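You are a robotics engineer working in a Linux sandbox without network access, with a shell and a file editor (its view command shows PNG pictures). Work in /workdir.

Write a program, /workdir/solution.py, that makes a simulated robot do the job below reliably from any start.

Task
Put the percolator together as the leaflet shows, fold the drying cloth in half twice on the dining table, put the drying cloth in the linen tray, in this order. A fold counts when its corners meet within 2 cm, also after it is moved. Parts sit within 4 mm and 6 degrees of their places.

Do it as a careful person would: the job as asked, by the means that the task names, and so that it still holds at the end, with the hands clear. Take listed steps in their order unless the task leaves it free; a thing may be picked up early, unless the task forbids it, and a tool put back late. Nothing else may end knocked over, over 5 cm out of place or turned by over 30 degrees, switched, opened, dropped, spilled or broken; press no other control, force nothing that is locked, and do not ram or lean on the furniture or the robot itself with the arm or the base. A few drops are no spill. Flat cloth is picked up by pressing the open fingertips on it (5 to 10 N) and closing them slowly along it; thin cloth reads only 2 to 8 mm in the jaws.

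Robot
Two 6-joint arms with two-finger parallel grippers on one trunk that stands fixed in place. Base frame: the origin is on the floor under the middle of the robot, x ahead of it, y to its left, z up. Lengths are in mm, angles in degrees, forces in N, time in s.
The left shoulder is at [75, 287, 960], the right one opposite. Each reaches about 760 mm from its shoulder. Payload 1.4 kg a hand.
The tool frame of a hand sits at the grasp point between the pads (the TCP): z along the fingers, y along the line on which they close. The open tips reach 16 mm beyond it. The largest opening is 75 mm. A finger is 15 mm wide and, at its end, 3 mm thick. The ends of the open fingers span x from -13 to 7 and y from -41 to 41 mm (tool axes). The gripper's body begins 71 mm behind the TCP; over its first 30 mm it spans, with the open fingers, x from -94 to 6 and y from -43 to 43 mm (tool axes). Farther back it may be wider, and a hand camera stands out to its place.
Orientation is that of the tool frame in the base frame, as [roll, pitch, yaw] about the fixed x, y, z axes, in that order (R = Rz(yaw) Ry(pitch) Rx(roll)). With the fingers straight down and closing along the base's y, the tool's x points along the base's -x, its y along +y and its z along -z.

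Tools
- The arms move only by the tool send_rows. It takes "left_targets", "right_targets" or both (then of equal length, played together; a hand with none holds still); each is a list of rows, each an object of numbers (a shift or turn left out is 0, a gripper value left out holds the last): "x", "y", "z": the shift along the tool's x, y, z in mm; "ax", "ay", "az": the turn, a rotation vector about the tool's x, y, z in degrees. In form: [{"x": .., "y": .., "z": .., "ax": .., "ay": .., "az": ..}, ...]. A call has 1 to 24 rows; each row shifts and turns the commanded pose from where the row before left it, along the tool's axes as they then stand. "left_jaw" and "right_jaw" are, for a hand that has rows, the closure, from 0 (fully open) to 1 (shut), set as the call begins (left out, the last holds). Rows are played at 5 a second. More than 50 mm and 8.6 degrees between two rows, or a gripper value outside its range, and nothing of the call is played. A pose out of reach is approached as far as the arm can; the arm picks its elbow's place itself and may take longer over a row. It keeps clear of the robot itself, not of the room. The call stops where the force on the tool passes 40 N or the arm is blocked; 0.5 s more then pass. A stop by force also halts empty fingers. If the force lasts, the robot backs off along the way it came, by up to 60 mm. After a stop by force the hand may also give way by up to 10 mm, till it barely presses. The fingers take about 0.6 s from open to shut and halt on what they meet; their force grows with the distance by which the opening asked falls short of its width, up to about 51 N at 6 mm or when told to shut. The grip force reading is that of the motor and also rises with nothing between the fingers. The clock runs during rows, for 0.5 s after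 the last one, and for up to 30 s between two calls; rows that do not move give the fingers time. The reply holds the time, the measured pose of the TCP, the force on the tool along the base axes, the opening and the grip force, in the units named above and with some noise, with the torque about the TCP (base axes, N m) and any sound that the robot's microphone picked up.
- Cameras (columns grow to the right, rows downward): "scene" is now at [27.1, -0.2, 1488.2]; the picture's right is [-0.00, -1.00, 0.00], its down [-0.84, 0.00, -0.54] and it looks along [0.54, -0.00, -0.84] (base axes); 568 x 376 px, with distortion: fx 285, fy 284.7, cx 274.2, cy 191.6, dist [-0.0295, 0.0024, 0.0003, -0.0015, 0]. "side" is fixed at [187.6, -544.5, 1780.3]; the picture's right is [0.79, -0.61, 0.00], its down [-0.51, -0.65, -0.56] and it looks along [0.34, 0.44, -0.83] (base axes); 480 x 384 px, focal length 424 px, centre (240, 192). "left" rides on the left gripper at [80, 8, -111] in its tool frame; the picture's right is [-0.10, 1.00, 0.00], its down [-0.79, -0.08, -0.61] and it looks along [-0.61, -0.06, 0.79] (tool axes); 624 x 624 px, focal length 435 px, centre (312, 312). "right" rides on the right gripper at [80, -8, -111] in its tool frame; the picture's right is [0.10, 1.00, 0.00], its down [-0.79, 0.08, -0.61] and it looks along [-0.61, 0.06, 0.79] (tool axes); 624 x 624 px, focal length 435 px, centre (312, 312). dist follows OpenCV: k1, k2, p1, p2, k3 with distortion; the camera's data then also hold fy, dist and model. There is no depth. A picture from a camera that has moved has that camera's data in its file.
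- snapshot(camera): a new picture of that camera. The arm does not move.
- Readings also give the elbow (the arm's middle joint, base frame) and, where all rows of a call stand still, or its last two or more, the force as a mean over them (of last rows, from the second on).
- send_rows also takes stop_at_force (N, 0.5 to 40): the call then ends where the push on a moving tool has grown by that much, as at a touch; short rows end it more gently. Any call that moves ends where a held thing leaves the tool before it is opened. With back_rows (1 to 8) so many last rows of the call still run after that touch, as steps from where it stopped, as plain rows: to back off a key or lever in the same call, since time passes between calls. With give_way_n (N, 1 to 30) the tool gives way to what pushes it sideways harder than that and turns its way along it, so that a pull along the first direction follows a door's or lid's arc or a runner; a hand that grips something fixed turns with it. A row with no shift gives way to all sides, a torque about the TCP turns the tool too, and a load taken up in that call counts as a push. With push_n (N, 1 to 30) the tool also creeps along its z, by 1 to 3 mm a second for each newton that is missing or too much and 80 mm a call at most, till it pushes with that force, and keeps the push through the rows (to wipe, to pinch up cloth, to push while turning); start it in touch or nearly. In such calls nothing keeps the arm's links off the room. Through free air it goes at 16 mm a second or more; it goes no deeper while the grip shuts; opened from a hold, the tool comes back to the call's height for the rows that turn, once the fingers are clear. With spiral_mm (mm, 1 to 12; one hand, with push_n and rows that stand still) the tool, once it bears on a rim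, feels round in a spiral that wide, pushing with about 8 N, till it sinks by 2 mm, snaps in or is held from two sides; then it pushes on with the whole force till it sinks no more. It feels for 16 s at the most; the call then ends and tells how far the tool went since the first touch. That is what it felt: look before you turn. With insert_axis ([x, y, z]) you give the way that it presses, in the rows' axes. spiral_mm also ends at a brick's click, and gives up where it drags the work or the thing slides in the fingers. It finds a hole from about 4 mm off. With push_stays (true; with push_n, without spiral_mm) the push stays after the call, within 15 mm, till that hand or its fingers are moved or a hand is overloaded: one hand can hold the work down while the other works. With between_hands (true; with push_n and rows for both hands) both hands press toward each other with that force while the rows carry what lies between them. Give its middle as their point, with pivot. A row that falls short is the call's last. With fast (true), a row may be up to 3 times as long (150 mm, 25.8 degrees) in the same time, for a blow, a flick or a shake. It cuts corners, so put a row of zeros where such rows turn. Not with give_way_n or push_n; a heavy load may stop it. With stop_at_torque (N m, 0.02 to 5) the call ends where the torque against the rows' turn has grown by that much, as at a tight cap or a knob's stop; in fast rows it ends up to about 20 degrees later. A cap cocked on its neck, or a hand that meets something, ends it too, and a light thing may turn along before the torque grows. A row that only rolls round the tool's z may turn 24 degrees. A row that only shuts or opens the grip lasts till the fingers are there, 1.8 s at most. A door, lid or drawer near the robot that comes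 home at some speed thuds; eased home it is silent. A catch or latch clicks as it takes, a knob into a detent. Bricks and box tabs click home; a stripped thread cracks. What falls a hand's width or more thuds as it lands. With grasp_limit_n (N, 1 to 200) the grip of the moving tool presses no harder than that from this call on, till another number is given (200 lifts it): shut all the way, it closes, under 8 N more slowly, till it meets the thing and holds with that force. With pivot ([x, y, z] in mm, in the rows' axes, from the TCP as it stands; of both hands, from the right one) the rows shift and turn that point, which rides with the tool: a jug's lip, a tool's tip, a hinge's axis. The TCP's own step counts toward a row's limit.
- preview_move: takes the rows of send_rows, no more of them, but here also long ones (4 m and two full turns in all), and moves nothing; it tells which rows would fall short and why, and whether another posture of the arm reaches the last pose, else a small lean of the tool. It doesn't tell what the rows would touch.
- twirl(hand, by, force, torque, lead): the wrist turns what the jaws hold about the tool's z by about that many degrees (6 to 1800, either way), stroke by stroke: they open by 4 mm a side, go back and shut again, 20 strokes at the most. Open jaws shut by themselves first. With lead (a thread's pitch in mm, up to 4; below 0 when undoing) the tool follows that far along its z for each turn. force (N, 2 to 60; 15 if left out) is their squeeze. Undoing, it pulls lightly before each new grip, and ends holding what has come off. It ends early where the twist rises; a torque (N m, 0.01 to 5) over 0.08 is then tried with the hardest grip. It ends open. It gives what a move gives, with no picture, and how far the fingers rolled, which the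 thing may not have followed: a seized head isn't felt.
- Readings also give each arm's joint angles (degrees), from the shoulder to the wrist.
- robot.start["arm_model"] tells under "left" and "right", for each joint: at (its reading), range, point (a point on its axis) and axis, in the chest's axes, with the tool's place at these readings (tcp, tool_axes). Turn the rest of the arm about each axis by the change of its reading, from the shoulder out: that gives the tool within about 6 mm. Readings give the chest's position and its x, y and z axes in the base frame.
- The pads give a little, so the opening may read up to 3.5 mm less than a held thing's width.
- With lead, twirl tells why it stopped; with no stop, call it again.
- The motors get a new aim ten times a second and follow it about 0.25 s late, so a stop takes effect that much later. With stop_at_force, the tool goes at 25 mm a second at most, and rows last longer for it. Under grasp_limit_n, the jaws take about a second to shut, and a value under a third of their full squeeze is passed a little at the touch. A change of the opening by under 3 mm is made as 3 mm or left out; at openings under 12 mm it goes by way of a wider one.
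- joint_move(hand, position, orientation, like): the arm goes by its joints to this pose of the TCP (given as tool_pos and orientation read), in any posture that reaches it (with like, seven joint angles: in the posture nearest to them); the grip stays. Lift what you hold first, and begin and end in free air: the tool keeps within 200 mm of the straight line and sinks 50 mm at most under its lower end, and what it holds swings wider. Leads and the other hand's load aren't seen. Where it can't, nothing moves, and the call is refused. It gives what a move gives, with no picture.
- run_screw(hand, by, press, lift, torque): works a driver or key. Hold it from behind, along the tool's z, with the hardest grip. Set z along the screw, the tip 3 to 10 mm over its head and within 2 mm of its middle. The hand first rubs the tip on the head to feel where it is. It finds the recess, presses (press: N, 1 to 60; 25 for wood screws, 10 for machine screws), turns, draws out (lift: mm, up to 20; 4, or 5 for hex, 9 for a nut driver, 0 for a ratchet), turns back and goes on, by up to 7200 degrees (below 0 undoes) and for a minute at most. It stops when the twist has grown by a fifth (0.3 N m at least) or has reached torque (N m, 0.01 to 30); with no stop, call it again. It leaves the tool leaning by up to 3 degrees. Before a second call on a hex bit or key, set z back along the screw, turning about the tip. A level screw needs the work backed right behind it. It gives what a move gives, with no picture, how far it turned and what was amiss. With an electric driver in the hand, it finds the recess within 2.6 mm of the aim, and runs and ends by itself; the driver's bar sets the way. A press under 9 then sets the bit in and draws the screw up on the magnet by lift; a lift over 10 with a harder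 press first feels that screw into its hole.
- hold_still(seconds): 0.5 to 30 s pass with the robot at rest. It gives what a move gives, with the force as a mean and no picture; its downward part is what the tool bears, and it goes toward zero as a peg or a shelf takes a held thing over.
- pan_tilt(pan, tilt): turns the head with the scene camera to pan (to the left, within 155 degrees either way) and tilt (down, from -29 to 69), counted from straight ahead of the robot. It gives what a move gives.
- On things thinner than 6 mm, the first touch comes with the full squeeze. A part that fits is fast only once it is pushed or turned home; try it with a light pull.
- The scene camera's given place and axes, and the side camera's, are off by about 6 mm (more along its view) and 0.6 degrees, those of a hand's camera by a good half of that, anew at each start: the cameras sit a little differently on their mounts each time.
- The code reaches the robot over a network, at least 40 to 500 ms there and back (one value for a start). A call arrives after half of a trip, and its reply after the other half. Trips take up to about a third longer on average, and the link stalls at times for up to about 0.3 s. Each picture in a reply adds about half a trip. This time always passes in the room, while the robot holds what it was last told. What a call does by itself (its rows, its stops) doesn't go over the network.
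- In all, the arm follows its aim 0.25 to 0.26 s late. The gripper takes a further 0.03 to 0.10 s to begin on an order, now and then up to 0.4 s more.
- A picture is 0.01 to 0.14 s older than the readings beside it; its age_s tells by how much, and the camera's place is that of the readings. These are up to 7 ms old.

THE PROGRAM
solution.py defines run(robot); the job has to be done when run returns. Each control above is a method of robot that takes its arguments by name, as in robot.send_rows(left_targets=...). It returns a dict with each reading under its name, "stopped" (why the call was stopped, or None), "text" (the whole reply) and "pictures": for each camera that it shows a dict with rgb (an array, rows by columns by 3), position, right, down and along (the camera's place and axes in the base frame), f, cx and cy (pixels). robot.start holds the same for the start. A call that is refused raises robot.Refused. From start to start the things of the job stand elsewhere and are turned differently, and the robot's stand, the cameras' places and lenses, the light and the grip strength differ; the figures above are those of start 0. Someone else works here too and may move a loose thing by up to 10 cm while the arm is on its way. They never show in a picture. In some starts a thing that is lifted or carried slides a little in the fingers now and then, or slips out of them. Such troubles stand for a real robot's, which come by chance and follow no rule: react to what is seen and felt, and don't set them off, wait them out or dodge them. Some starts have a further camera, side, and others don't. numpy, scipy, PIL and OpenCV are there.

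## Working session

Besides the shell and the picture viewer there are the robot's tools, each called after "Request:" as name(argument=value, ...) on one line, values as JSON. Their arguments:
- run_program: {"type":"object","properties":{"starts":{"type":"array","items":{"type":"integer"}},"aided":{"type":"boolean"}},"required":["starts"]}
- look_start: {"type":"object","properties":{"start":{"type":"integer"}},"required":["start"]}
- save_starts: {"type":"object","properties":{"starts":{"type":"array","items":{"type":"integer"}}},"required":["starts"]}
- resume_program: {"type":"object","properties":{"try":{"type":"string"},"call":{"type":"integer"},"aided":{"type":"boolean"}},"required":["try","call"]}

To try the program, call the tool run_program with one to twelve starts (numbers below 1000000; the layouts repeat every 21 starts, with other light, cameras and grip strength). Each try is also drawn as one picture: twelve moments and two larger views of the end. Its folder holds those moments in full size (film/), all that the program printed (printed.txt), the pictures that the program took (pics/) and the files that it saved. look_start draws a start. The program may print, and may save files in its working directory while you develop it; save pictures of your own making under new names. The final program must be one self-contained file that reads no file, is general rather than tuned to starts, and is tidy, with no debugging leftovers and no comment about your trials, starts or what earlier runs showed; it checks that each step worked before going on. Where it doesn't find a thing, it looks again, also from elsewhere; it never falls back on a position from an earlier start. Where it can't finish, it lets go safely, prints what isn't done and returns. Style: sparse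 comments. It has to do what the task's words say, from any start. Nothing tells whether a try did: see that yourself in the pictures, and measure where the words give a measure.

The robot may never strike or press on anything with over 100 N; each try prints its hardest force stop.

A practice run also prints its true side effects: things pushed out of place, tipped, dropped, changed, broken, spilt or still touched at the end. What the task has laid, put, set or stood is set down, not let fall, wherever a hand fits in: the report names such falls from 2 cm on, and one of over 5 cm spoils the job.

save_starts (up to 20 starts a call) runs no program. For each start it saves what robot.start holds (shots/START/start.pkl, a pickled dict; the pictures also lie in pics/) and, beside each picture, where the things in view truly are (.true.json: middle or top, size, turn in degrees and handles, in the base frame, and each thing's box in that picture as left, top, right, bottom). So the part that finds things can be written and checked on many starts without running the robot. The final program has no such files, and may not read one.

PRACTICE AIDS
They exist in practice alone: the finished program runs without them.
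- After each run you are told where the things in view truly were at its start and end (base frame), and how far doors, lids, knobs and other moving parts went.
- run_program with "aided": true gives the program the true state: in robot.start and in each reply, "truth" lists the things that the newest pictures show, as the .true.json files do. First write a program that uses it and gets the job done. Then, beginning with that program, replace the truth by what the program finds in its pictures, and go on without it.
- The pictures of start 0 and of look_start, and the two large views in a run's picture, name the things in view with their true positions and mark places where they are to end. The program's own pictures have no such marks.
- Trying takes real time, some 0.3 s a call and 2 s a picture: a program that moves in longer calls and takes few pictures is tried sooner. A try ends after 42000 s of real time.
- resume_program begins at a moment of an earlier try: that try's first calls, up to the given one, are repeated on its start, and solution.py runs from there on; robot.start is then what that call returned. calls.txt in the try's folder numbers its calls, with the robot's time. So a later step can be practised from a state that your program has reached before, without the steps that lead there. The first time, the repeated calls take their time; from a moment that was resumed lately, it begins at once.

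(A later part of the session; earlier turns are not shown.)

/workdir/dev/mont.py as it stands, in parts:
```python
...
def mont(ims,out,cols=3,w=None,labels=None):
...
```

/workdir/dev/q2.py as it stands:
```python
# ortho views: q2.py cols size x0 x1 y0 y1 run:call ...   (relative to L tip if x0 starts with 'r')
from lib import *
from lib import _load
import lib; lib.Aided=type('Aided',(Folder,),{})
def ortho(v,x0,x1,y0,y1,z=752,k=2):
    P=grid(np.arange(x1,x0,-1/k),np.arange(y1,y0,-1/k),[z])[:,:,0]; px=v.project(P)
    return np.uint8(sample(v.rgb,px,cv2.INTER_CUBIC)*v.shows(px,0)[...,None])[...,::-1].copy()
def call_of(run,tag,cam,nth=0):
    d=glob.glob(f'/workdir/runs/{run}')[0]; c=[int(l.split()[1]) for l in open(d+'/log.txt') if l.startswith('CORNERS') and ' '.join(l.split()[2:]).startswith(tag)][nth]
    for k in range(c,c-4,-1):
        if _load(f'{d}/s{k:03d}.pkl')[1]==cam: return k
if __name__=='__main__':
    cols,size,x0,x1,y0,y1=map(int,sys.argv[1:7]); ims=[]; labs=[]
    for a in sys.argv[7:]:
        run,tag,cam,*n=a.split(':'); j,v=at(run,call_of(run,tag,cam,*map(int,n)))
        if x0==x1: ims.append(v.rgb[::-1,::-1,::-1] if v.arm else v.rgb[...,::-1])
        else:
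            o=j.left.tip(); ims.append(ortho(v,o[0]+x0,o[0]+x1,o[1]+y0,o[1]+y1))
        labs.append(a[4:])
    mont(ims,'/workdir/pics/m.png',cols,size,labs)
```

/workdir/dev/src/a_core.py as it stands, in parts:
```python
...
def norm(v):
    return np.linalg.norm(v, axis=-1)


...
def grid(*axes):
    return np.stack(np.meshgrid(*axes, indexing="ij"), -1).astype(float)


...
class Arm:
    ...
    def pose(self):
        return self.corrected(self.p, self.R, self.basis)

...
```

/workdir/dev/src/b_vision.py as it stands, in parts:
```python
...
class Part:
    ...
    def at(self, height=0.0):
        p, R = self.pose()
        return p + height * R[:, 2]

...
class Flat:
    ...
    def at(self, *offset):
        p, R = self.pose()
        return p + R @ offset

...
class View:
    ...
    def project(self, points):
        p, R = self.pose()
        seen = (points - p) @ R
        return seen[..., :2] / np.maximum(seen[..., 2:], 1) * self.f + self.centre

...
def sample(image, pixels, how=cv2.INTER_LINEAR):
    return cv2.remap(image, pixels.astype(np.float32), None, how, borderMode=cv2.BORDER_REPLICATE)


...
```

```bash
cd /workdir; for s in 2 12 13 11; do echo == $s; grep -E "^CORNERS|pinch|pressed" runs/093_start$s/log.txt | cut -c1-190 | sed 's/CORNERS //; s/  */ /g' | awk 'NR>=2' | grep -vE "closing|lay (150|138|36) " ; done | cut -c1-175
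```

```text
== 2
pinch left 156.0 0.0 0.0 49.59 0.0
pinch right 156.0 0.0 0.0 32.2 0.0
pressed [ 2.26 -0.41 -1.28] 10.6 [0.73 1. 0.62] 10.2
pinched [ 5.08 -5.1 -1.41] 2.1 [1.93 0.11 0.23] 2.1
47 fold1 [[273, -163, 1], [452, -166, 1], [462, 237, 1], [297, 239, 1]] spread 442 L [370. 191. 69.] 2.1 R [ 360. -118. 66.] 2.1
49 fold1 [[363, -168, 14], [380, -161, 14], [378, 239, 18], [370, 233, 15]] spread 407 L [369. 190. 138.] 2.1 R [ 362. -118. 136.] 2.1
51 fold1 [[494, -137, 15], [516, -129, 14], [521, 268, 23], [502, 262, 22]] spread 406 L [514. 220. 142.] 2.1 R [514. -88. 138.] 2.1
53 fold1 [[495, -139, 1], [501, -133, 1], [502, 268, 1], [493, 264, 1]] spread 407 L [444. 221. 101.] 2.1 R [446. -88. 101.] 2.1
55 fold1 [[470, -138, 1], [475, -132, 3], [474, 269, 3], [469, 265, 1]] spread 407 L [345. 222. 8.] 2.1 R [348. -88. 7.] 2.1
60 strip [[470, -138, 1], [475, -132, 3], [474, 269, 3], [469, 265, 1]] spread 407 L [346. 221. 8.] 2.1 R [ 255. -340. 234.] 19.2
62 turn [[465, -105, 1], [469, -99, 3], [392, 286, 1], [383, 285, 1]] spread 399 L [354. 221. 98.] 2.1 R [ 255. -340. 234.] 19.2
64 turn [[452, -31, 1], [456, -24, 3], [441, 238, 58], [440, 241, 56]] spread 278 L [385. 222. 176.] 2.1 R [ 255. -340. 234.] 19.2
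66 turn [[443, -25, 1], [448, -19, 3], [476, 175, 67], [480, 174, 65]] spread 213 L [415. 203. 181.] 2.1 R [ 255. -340. 234.] 19.2
68 turn [[441, -24, 1], [446, -18, 3], [459, 123, 61], [462, 120, 58]] spread 160 L [429. 182. 173.] 2.1 R [ 255. -340. 234.] 19.2
70 turn [[441, -24, 1], [446, -18, 3], [436, 97, 82], [438, 92, 83]] spread 146 L [430. 183. 182.] 2.1 R [ 255. -340. 234.] 19.2
72 turned [[441, -24, 1], [446, -18, 3], [433, 98, 82], [436, 92, 82]] spread 147 L [431. 183. 182.] 2.1 R [ 255. -340. 234.] 19.2
77 before clamp [[441, -24, 1], [446, -18, 3], [433, 98, 82], [436, 92, 82]] spread 147 L [431. 184. 182.] 2.1 R [422. 33. 109.] 74.4
83 in clamp [[441, -24, 1], [446, -18, 3], [433, 98, 82], [436, 92, 82]] spread 147 L [430. 184. 182.] 2.1 R [439. 122. 98.] 74.4
88 clamped [[441, -24, 1], [446, -18, 3], [440, 98, 84], [442, 92, 83]] spread 148 L [430. 184. 182.] 2.1 R [438. 122. 98.] 2.7
92 lay 155 15 100 [[441, -24, 1], [446, -17, 3], [457, 112, 92], [459, 108, 93]] spread 164 L [391. 176. 176.] 2.1 R [441. 138. 101.] 2.7
104 lay 82 15 88 [[441, -24, 1], [446, -17, 3], [452, 45, 91], [453, 42, 95]] spread 115 L [339. 101. 102.] 2.1 R [431. 66. 85.] 2.7
112 lay 16 15 14 [[442, -24, 1], [447, -17, 4], [448, -21, 21], [449, -24, 25]] spread 25 L [333. 36. 24.] 2.1 R [427. 0. 15.] 2.7
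117 left off [[442, -24, 1], [447, -17, 4], [448, -21, 21], [449, -24, 25]] spread 25 L [403. 105. 113.] 20.1 R [429. 1. 15.] 2.7
124 folded [[442, -25, 1], [446, -17, 3], [444, -27, 2], [451, -28, 6]] spread 12 L [378. 56. 133.] 20.1 R [ 354. -110. 177.] 12.3
== 12
pinch left 156.0 0.0 0.0 50.0 0.0
pinch right 156.0 0.0 -5.0 11.56 4.7
pressed [ 2.31 -0.24 -0.7 ] 10.5 [ 1.18 0.74 -0.34] 7.4
pinched [ 5.92 -3.13 -0.98] 2.0 [ 2.03 -0.85 -0.42] 2.0
44 fold1 [[325, -86, 1], [501, -78, 1], [492, 325, 1], [322, 317, 1]] spread 444 L [408. 265. 67.] 2.0 R [409. -49. 66.] 2.0
46 fold1 [[399, -84, 13], [427, -73, 12], [414, 323, 18], [402, 317, 14]] spread 407 L [409. 264. 137.] 2.0 R [411. -48. 136.] 2.0
48 fold1 [[497, -50, 13], [531, -42, 20], [518, 350, 22], [517, 346, 17]] spread 401 L [512. 293. 141.] 2.0 R [515. -16. 141.] 2.0
50 fold1 [[494, -56, 1], [497, -49, 3], [493, 352, 1], [487, 348, 1]] spread 408 L [444. 294. 102.] 2.0 R [446. -17. 102.] 2.0
52 fold1 [[472, -54, 1], [475, -48, 3], [461, 353, 3], [457, 348, 1]] spread 407 L [345. 294. 9.] 2.0 R [347. -17. 7.] 2.0
57 strip [[472, -54, 1], [475, -48, 3], [461, 353, 3], [457, 348, 1]] spread 407 L [344. 295. 9.] 2.0 R [ 253. -269. 234.] 19.2
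59 turn [[465, -19, 1], [468, -13, 3], [383, 370, 1], [376, 371, 1]] spread 400 L [352. 295. 98.] 2.0 R [ 253. -269. 234.] 19.2
61 turn [[450, 51, 1], [453, 57, 3], [435, 320, 57], [430, 324, 53]] spread 279 L [384. 295. 174.] 2.0 R [ 253. -269. 234.] 19.2
63 turn [[441, 56, 1], [444, 62, 3], [467, 257, 66], [468, 261, 61]] spread 215 L [413. 275. 179.] 2.0 R [ 253. -269. 234.] 19.2
65 turn [[440, 57, 1], [443, 62, 3], [452, 202, 63], [456, 204, 58]] spread 158 L [428. 254. 173.] 2.0 R [ 253. -269. 234.] 19.2
67 turn [[440, 57, 1], [443, 62, 3], [423, 180, 84], [428, 177, 81]] spread 149 L [428. 254. 183.] 2.0 R [ 253. -269. 234.] 19.2
69 turned [[440, 57, 1], [443, 62, 3], [423, 180, 84], [428, 177, 81]] spread 149 L [429. 253. 183.] 2.0 R [ 253. -269. 234.] 19.2
74 before clamp [[440, 57, 1], [443, 62, 3], [423, 181, 84], [428, 178, 81]] spread 150 L [429. 252. 183.] 2.0 R [413. 115. 109.] 74.8
79 in clamp [[440, 57, 1], [443, 62, 3], [424, 181, 84], [429, 178, 81]] spread 150 L [429. 253. 183.] 2.0 R [431. 205. 99.] 74.8
84 clamped [[440, 57, 1], [443, 63, 3], [422, 182, 85], [430, 178, 82]] spread 152 L [429. 253. 183.] 2.0 R [430. 206. 98.] 2.6
88 lay 155 15 100 [[440, 57, 1], [443, 64, 3], [441, 194, 91], [453, 191, 92]] spread 164 L [390. 252. 175.] 2.0 R [439. 218. 101.] 2.6
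100 lay 82 15 88 [[440, 57, 1], [443, 64, 3], [447, 125, 95], [450, 126, 98]] spread 119 L [338. 178. 102.] 2.0 R [430. 146. 85.] 2.8
108 lay 16 15 14 [[440, 57, 1], [443, 64, 3], [444, 59, 26], [447, 60, 29]] spread 29 L [331. 113. 24.] 2.0 R [425. 81. 15.] 2.8
113 left off [[440, 57, 1], [443, 64, 3], [444, 59, 26], [447, 60, 29]] spread 29 L [400. 181. 109.] 20.0 R [424. 81. 15.] 2.8
120 folded [[437, 53, 1], [440, 60, 3], [444, 49, 4], [451, 54, 6]] spread 15 L [377. 134. 130.] 20.0 R [350. -30. 177.] 12.6
== 13
pinch left 156.0 -5.0 0.0 43.2 4.0
pinch right 156.0 0.0 -10.0 18.87 5.0
pressed [ 0.8 -0.36 -1.81] 5.6 [ 1.35 -0.79 1.86] 8.6
pinched [ 3.97 -4.53 -1.87] 2.1 [ 2.74 -3.34 1.7 ] 2.1
49 fold1 [[337, -286, 1], [505, -288, 1], [530, 114, 1], [364, 116, 1]] spread 444 L [449. 68. 67.] 2.1 R [ 436. -243. 67.] 2.1
51 fold1 [[404, -283, 12], [425, -261, 8], [447, 115, 17], [447, 107, 15]] spread 400 L [450. 67. 137.] 2.1 R [ 435. -244. 136.] 2.1
53 fold1 [[487, -256, 15], [503, -235, 11], [514, 142, 21], [506, 134, 18]] spread 399 L [518. 96. 140.] 2.1 R [ 521. -216. 139.] 2.1
55 fold1 [[490, -260, 1], [498, -243, 1], [490, 146, 1], [482, 140, 1]] spread 406 L [452. 96. 104.] 2.1 R [ 453. -215. 101.] 2.1
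57 fold1 [[463, -261, 1], [471, -246, 3], [467, 146, 3], [461, 141, 1]] spread 407 L [353. 97. 10.] 2.1 R [ 355. -214. 10.] 2.1
62 strip [[464, -260, 1], [471, -246, 3], [467, 146, 3], [460, 141, 1]] spread 406 L [352. 99. 10.] 2.1 R [ 253. -467. 232.] 19.0
64 turn [[458, -226, 1], [464, -211, 3], [391, 169, 1], [380, 163, 1]] spread 401 L [360. 100. 97.] 2.1 R [ 253. -467. 232.] 19.0
66 turn [[444, -162, 1], [450, -147, 3], [433, 105, 56], [425, 126, 53]] spread 293 L [393. 100. 175.] 2.1 R [ 253. -467. 232.] 19.0
68 turn [[441, -160, 1], [448, -145, 3], [463, 49, 68], [467, 55, 64]] spread 226 L [422. 80. 181.] 2.1 R [ 253. -467. 232.] 19.0
70 turn [[440, -159, 1], [447, -144, 3], [446, 8, 59], [454, 8, 54]] spread 177 L [436. 60. 172.] 2.1 R [ 253. -467. 232.] 19.0
72 turn [[437, -157, 1], [445, -143, 3], [425, -10, 76], [433, -17, 75]] spread 165 L [436. 58. 181.] 2.1 R [ 253. -467. 233.] 19.0
74 turned [[437, -157, 1], [445, -143, 3], [425, -11, 76], [433, -17, 75]] spread 165 L [435. 59. 181.] 2.1 R [ 253. -467. 233.] 19.0
79 before clamp [[437, -157, 1], [445, -143, 3], [426, -10, 77], [433, -17, 75]] spread 166 L [435. 59. 181.] 2.1 R [416. -76. 103.] 74.9
86 in clamp [[437, -157, 1], [445, -143, 3], [426, -10, 77], [433, -17, 75]] spread 166 L [435. 59. 181.] 2.1 R [434. 13. 92.] 74.9
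91 clamped [[436, -155, 1], [444, -141, 3], [421, -7, 76], [422, -11, 74]] spread 167 L [435. 59. 181.] 2.1 R [433. 13. 91.] 2.6
95 lay 155 15 100 [[436, -154, 1], [444, -140, 3], [441, -15, 88], [444, -18, 88]] spread 164 L [387. 45. 175.] 2.1 R [439. 7. 99.] 2.6
107 lay 82 15 88 [[436, -154, 1], [444, -140, 3], [440, -85, 91], [441, -86, 94]] spread 115 L [334. -29. 99.] 2.1 R [432. -67. 87.] 2.6
115 lay 16 15 14 [[434, -158, 1], [442, -145, 3], [436, -149, 20], [437, -150, 22]] spread 23 L [329. -94. 22.] 2.1 R [ 429. -130. 16.] 2.6
120 left off [[434, -158, 1], [443, -145, 3], [436, -149, 20], [437, -150, 23]] spread 24 L [400. -26. 112.] 20.0 R [ 430. -129. 17.] 2.6
127 folded [[434, -158, 1], [443, -145, 3], [437, -153, 4], [441, -155, 6]] spread 16 L [376. -73. 133.] 20.0 R [ 351. -239. 181.] 12.2
== 11
pinch left 156.0 0.0 -5.0 39.03 2.5
pinch right 156.0 0.0 -5.0 19.57 2.5
pressed [ 3.1 -3.79 -1.23] 9.5 [1.84 0.43 0.09] 8.7
pinched [ 9.64 -8.89 -0.77] 2.1 [ 3.57 -1.52 0.05] 2.1
45 fold1 [[318, -228, 1], [492, -216, 1], [476, 186, 1], [306, 174, 1]] spread 443 L [392. 132. 67.] 2.1 R [ 407. -176. 66.] 2.1
47 fold1 [[388, -226, 19], [404, -203, 12], [394, 182, 18], [384, 176, 16]] spread 408 L [393. 132. 136.] 2.1 R [ 408. -175. 138.] 2.1
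49 fold1 [[491, -193, 22], [522, -174, 17], [531, 211, 26], [522, 206, 22]] spread 406 L [514. 162. 142.] 2.1 R [ 512. -146. 140.] 2.1
51 fold1 [[475, -195, 1], [484, -186, 1], [485, 213, 1], [478, 207, 1]] spread 408 L [446. 163. 104.] 2.1 R [ 443. -146. 103.] 2.1
53 fold1 [[441, -199, 1], [460, -190, 1], [467, 210, 2], [459, 203, 1]] spread 410 L [351. 160. 12.] 2.1 R [ 348. -144. 11.] 2.1
58 strip [[439, -200, 1], [460, -190, 1], [468, 209, 2], [459, 202, 1]] spread 410 L [350. 160. 12.] 2.1 R [ 253. -397. 234.] 19.1
60 turn [[438, -172, 1], [458, -161, 1], [395, 227, 1], [386, 224, 1]] spread 401 L [359. 160. 99.] 2.1 R [ 253. -397. 234.] 19.1
62 turn [[427, -104, 1], [448, -93, 1], [455, 172, 64], [432, 202, 60]] spread 312 L [391. 161. 176.] 2.1 R [ 253. -397. 234.] 19.1
64 turn [[417, -94, 1], [439, -85, 1], [482, 102, 74], [482, 122, 68]] spread 235 L [421. 140. 181.] 2.1 R [ 253. -397. 234.] 19.1
66 turn [[416, -92, 1], [438, -84, 1], [451, 49, 67], [467, 61, 60]] spread 172 L [435. 120. 173.] 2.1 R [ 253. -397. 235.] 19.1
68 turn [[416, -92, 1], [438, -84, 1], [427, 36, 85], [449, 31, 85]] spread 153 L [435. 120. 181.] 2.1 R [ 253. -397. 235.] 19.1
70 turned [[416, -92, 1], [438, -84, 1], [427, 36, 85], [447, 31, 85]] spread 153 L [434. 120. 181.] 2.1 R [ 253. -397. 235.] 19.1
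75 before clamp [[416, -92, 1], [438, -84, 1], [427, 36, 85], [448, 31, 85]] spread 153 L [434. 120. 182.] 2.1 R [425. -29. 113.] 75.0
82 in clamp [[416, -92, 1], [438, -84, 1], [427, 36, 85], [448, 31, 85]] spread 153 L [434. 120. 182.] 2.1 R [441. 60. 101.] 75.0
87 clamped [[416, -92, 1], [438, -84, 1], [438, 36, 87], [440, 35, 84]] spread 156 L [434. 120. 182.] 2.1 R [441. 60. 100.] 2.6
91 lay 155 15 100 [[418, -89, 1], [440, -79, 1], [434, 44, 92], [437, 44, 92]] spread 162 L [375. 107. 176.] 2.1 R [424. 69. 101.] 2.6
103 lay 82 15 88 [[418, -89, 1], [440, -79, 1], [432, -25, 93], [433, -23, 93]] spread 114 L [323. 33. 101.] 2.1 R [417. -3. 88.] 2.6
111 lay 16 15 14 [[418, -90, 1], [441, -80, 1], [428, -90, 20], [430, -89, 20]] spread 25 L [316. -32. 23.] 2.1 R [413. -69. 16.] 2.6
116 left off [[418, -90, 1], [441, -80, 1], [428, -90, 20], [430, -89, 20]] spread 25 L [388. 35. 111.] 20.1 R [413. -68. 17.] 2.6
123 folded [[418, -90, 1], [441, -80, 1], [428, -93, 2], [434, -90, 4]] spread 25 L [364. -14. 132.] 20.1 R [ 335. -177. 179.] 12.7
```

```bash
cd /workdir/dev; python3 q2.py 4 400 0 0 0 0 093_start2:strip:left 093_start12:strip:left 093_start13:strip:left 093_start11:strip:left "093_start2:left off:left" "093_start12:left off:left" "093_start13:left off:left" "093_start11:left off:left" 093_start2:folded:left 093_start12:folded:left 093_start13:folded:left 093_start11:folded:left; nproc
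```

```text
2
```

View /workdir/pics/m.png

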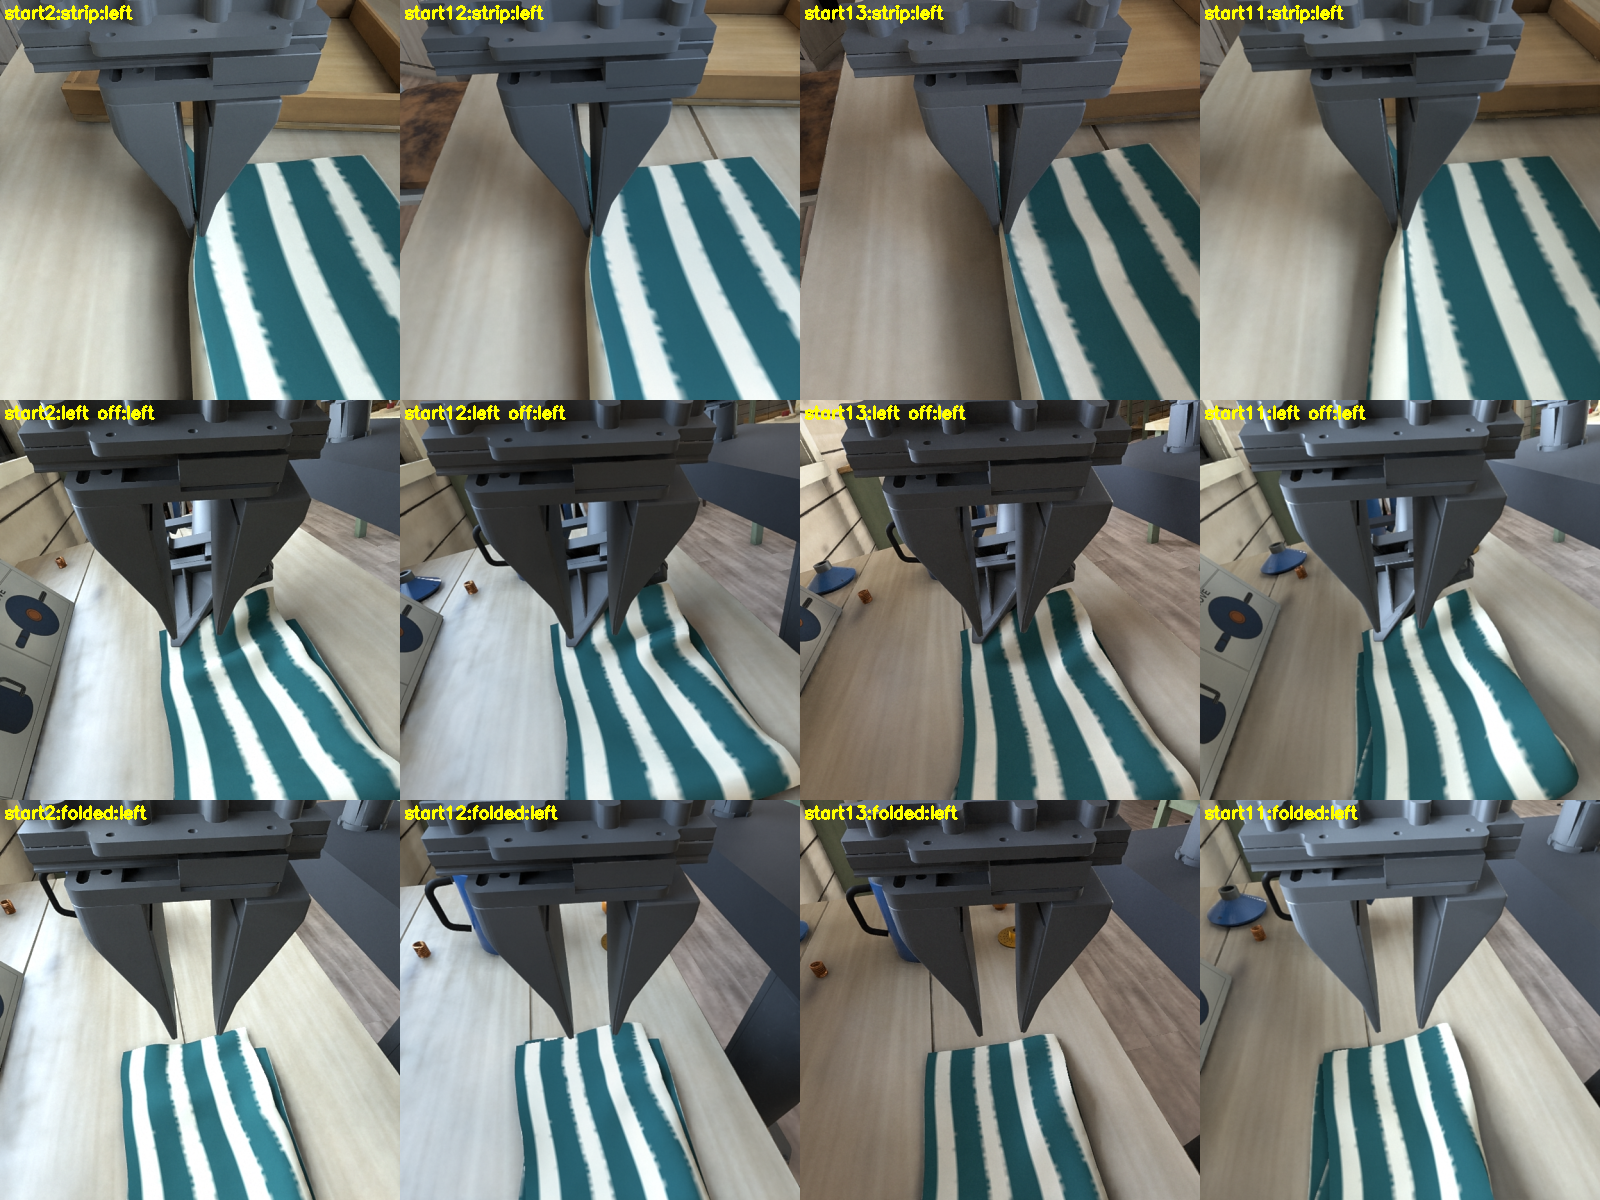

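```bash
cd /workdir/dev; cat > q3.py <<'E'
# crops round a truth corner: q3.py cols size half corner run:tag:cam ...
from q2 import *
cols,size,half,corner=map(int,sys.argv[1:5]); ims=[]; labs=[]
for a in sys.argv[5:]:
    run,tag,cam,*n=a.split(':'); j,v=at(run,call_of(run,tag,cam,*map(int,n)))
    C=np.array(j.T['cloth']['own_corners'],float); c=v.project(C[corner]); h=half*v.f/norm(C[corner]-v.pose()[0])
    im=sample(v.rgb,c+grid(np.linspace(-h,h,size),np.linspace(-h,h,size))[...,::-1],cv2.INTER_CUBIC)[...,::-1].copy()
    for x,col in zip((v.project(C)-c+h)/2/h*size,((0,0,255),(0,255,255),(255,0,255),(255,128,0))): cv2.circle(im,tuple(np.int32(x)),2,col,-1)
    ims.append(im[::-1,::-1].copy() if v.arm else im); labs.append(a[4:])
mont(ims,'/workdir/pics/m.png',cols,size,labs)
E
A=""; for s in 2 12 13; do for t in turned clamped "lay 82" "lay 16" "left off"; do A="$A|093_start$s:$t:scene"; done; done; IFS='|'; python3 q3.py 5 320 170 2 ${A#|}
```

```text
(no output)
```

View /workdir/pics/m.png

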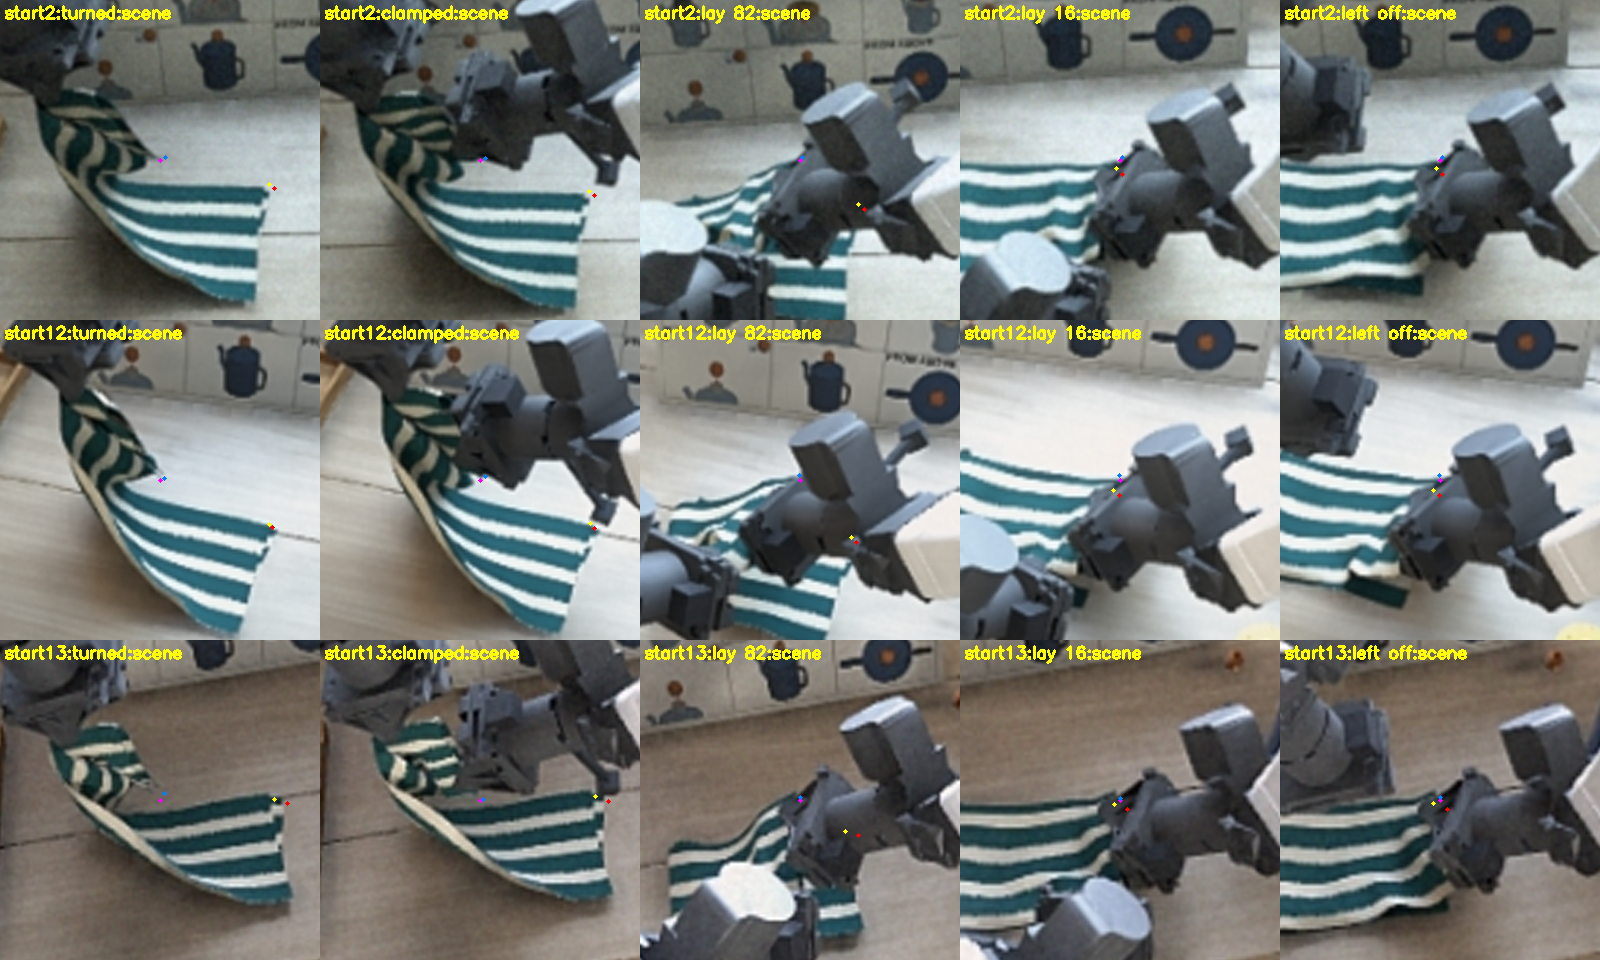

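```bash
cd /workdir/dev; A=""; for s in 2 12 13 11; do for t in "lay 150" "lay 138" "lay 82" "lay 16" "left off"; do A="$A|093_start$s:$t:left"; done; done; IFS='|'; python3 q3.py 5 300 70 2 ${A#|}
```

```text
(no output)
```

View /workdir/pics/m.png

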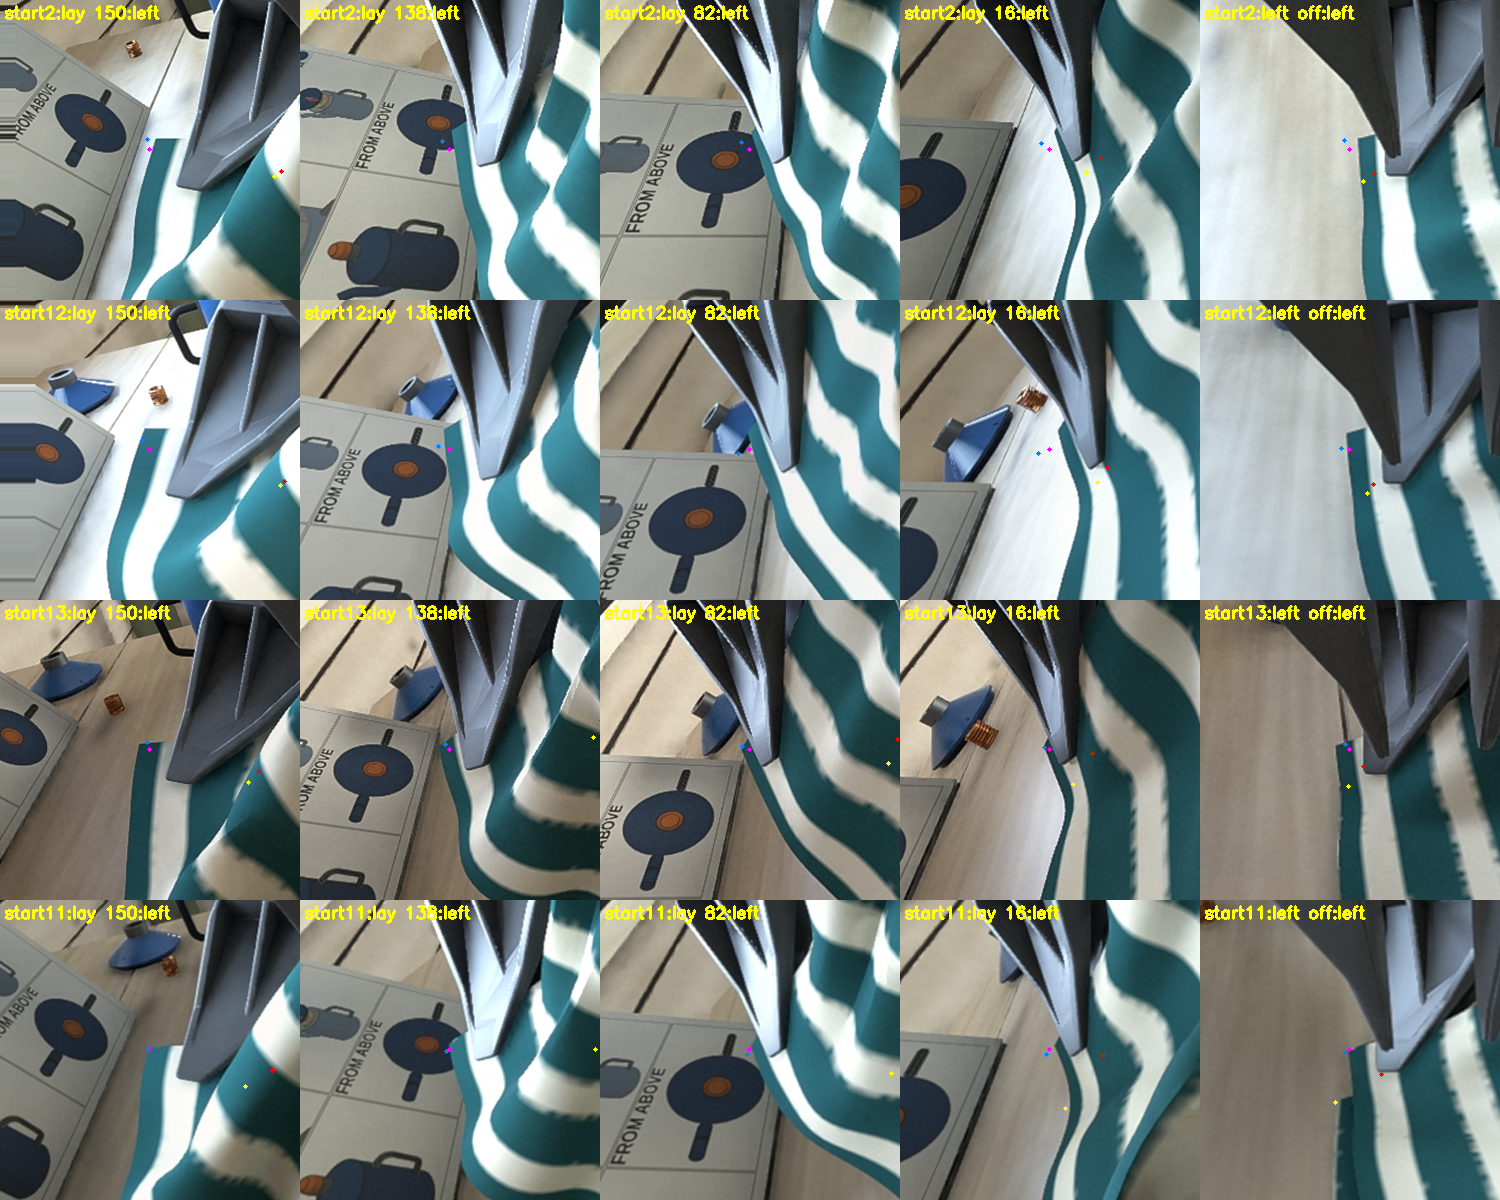

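```bash
cd /workdir
awk '/^   t /{t=$2} /KEEP|CORNERS .* (strip|pinched|clamped)|calibrate right/{print t, $1,$2,$3}' runs/093_start2/log.txt; grep -n "def nextpar" -A8 dev/*.py | head -12; sed -n 1,30p dev/x34.py | cut -c1-220; cat dev/ed.py; ls runs | tail -3; df -h /workdir | tail -1
```

```text
14.6 calibrate right {'fingers':
16.8 calibrate right {'fingers':
18.8 calibrate right {'fingers':
34.4 KEEP flat call
89.4 CORNERS 60 strip
100.8 KEEP turned call
118.3 CORNERS 88 clamped
148.8 KEEP folded call
dev/x_cl.py:69:def nextpar():
dev/x_cl.py-70-    q=json.load(open('/workdir/dev/queue.json')); json.dump(q[1:] or q,open('/workdir/dev/queue.json','w')); LOG('PAR',str(q[0])); return q[0]
dev/x_cl.py-71-def spread(C): return round(max(norm(a-b) for a in C for b in C))
dev/x_cl.py-72-def fold1(j,robot,C,w=50,inset=65,pull=3,roll=30):
dev/x_cl.py-73-    L,Rr=j.left,j.right
dev/x_cl.py-74-    C=C[np.argsort(C[:,0])]; near=C[:2][np.argsort(C[:2,1])]; far=C[2:][np.argsort(C[2:,1])]
dev/x_cl.py-75-    mid=(near+far)/2; ey=unit(mid[1]-mid[0]); ex=np.cross(ey,UP); yaw=heading(ex)
dev/x_cl.py-76-    R={L:facing(yaw-90,0),Rr:facing(yaw+90,-10)}; at={L:mid[1]-inset*ey,Rr:mid[0]+inset*ey}
dev/x_cl.py-77-    for a in(L,Rr): pinch(j,a,at[a],R[a],w)


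def run(robot):
    j=AGAIN(Folder,robot,'/workdir/runs/093_start0/k21_flat.pkl'); j.pinch()
def sub(p,a,b):
    p='/workdir/dev/src/'+p if '/' not in p else p
    s=open(p).read(); assert s.count(a)==1,(p,a,s.count(a)); open(p,'w').write(s.replace(a,b))
def cut(p,a,z,b):
    """replace from the start of a up to (not including) z"""
    p='/workdir/dev/src/'+p if '/' not in p else p
    s=open(p).read(); assert s.count(a)==1,(p,a,s.count(a)); i=s.index(a); k=s.index(z,i+1) if z else len(s); open(p,'w').write(s[:i]+b+s[k:])
093_start16
093_start2
094_start0
/dev/vda        252G  7.0G   75G   9% /
```

```bash
cd /workdir; ls -d runs/084*; for d in runs/084*; do grep -vE "^   t " $d/log.txt | cut -c1-170 | tail -22; break; done; grep -n "def crel" -A5 dev/*.py | head -8 | cut -c1-250; grep -n "def rail" -A2 dev/*.py | head -4 | cut -c1-250
```

```text
runs/084_start2
PAR {'p': 60, 'w': 55, 'd': 40, 's': 0, 'rise': 4, 'z': 5, 'b': 0, 'pa': 40, 'pb': 40}
STEP start 16 [[-5, -7], [1, 3], [-2, 1], [6, 3]] [1, 3, 4, 5] [437. -18. 753.] 0.27 776.0
route 0 0 27.7 [20. 20.]
route 0 0 2.2 [20. 20.]
STEP pin [7. 7. 5.] [-1.7 -2.2  3.8]
STEP in 7.0 17.0 10.0 -0.3 8.8 10.2 17 [[-5, -7], [1, 2], [-1, 1], [6, 4]] [1, 3, 6, 10] [446.  -9. 755.] 0.26 778.0
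STEP in 12.0 6.0 9.0 0.7 12.0 11.6 18 [[-5, -7], [0, 2], [-2, 1], [6, 4]] [1, 3, 6, 10] [446.  -9. 755.] 0.26 779.0
STEP in 13.0 -1.0 9.0 2.4 13.8 13.6 18 [[-5, -7], [0, 2], [-2, 1], [6, 4]] [1, 3, 6, 10] [446.  -9. 755.] 0.25 787.0
STEP held 5.4 24 [[-7, -9], [0, 1], [-2, -1], [9, 9]] [1, 3, 4, 5] [448.  -6. 753.] 0.25 783.0
STEP unpinned 24 [[-7, -10], [0, 1], [-2, 0], [9, 9]] [1, 3, 4, 5] [448.  -6. 753.] 0.25 783.0
route 0 0 8.8 [20. 20.]
STEP hang 31 [[-3, 10], [4, 3], [0, -4], [-2, -8]] [73, 87, 88, 98] [451.  41. 836.] 0.12 1015.0
STEP hang 38 [[-5, 13], [4, 3], [1, -4], [0, -12]] [89, 105, 107, 118] [523. 433. 855.] 0.13 1023.0
STEP 10 170 33 [[-2, 11], [3, 4], [2, -5], [-3, -10]] [29, 43, 45, 55] [514. 438. 793.] 0.13 969.0
STEP 75 105 33 [[0, 23], [0, -6], [2, -9], [-2, -8]] [8, 8, 16, 19] [524. 439. 763.] 0.19 901.0
STEP 185 12 11 [[-1, -4], [0, 2], [-1, -2], [2, 4]] [8, 10, 11, 13] [472. 454. 760.] 0.21 816.0
STEP RESULT 11 [[-2, -4], [-1, 2], [0, -2], [3, 4]] [8, 10, 12, 13] [473. 456. 761.] 0.22 804.0
dev/x13.py:1:def crel(robot,tag,turn=0):
dev/x13.py-2-    t=truth(robot)['drying cloth']; C=np.array(t['own_corners'],float); LOG('STEP',tag,*summary(C,turn),C.mean(0).round(),t.get('lies_open'),t.get('top_z')); return C
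dev/x13.py-3-def reach(j,a,t,yaw,step=30,lean=0):
dev/x13.py-4-    R=facing(yaw,0); out=unit((t-a.base)*[1,1,0])
dev/x13.py-5-    for p in range(0,61,5):
dev/x13.py-6-        Q=rot(np.cross(out,UP)*p*DEG)@R
--
dev/x_cl.py:208:def crel(robot,tag,turn=0):
dev/x_cl.py:244:def rail(t,yaw,pitch,spin,w):
dev/x_cl.py-245-    return t+w/2*(np.cos(pitch*DEG)*level(yaw)+np.sin(pitch*DEG)*UP),facing(yaw,pitch,spin)
dev/x_cl.py-246-def goto(j,a,t,R): j.travel(a,t-16*R[:,2],R)
dev/x_cl.py:247:def railclose(j,a,t,yaw,pitch,spin,w,n=4,rise=0,G=40):
```

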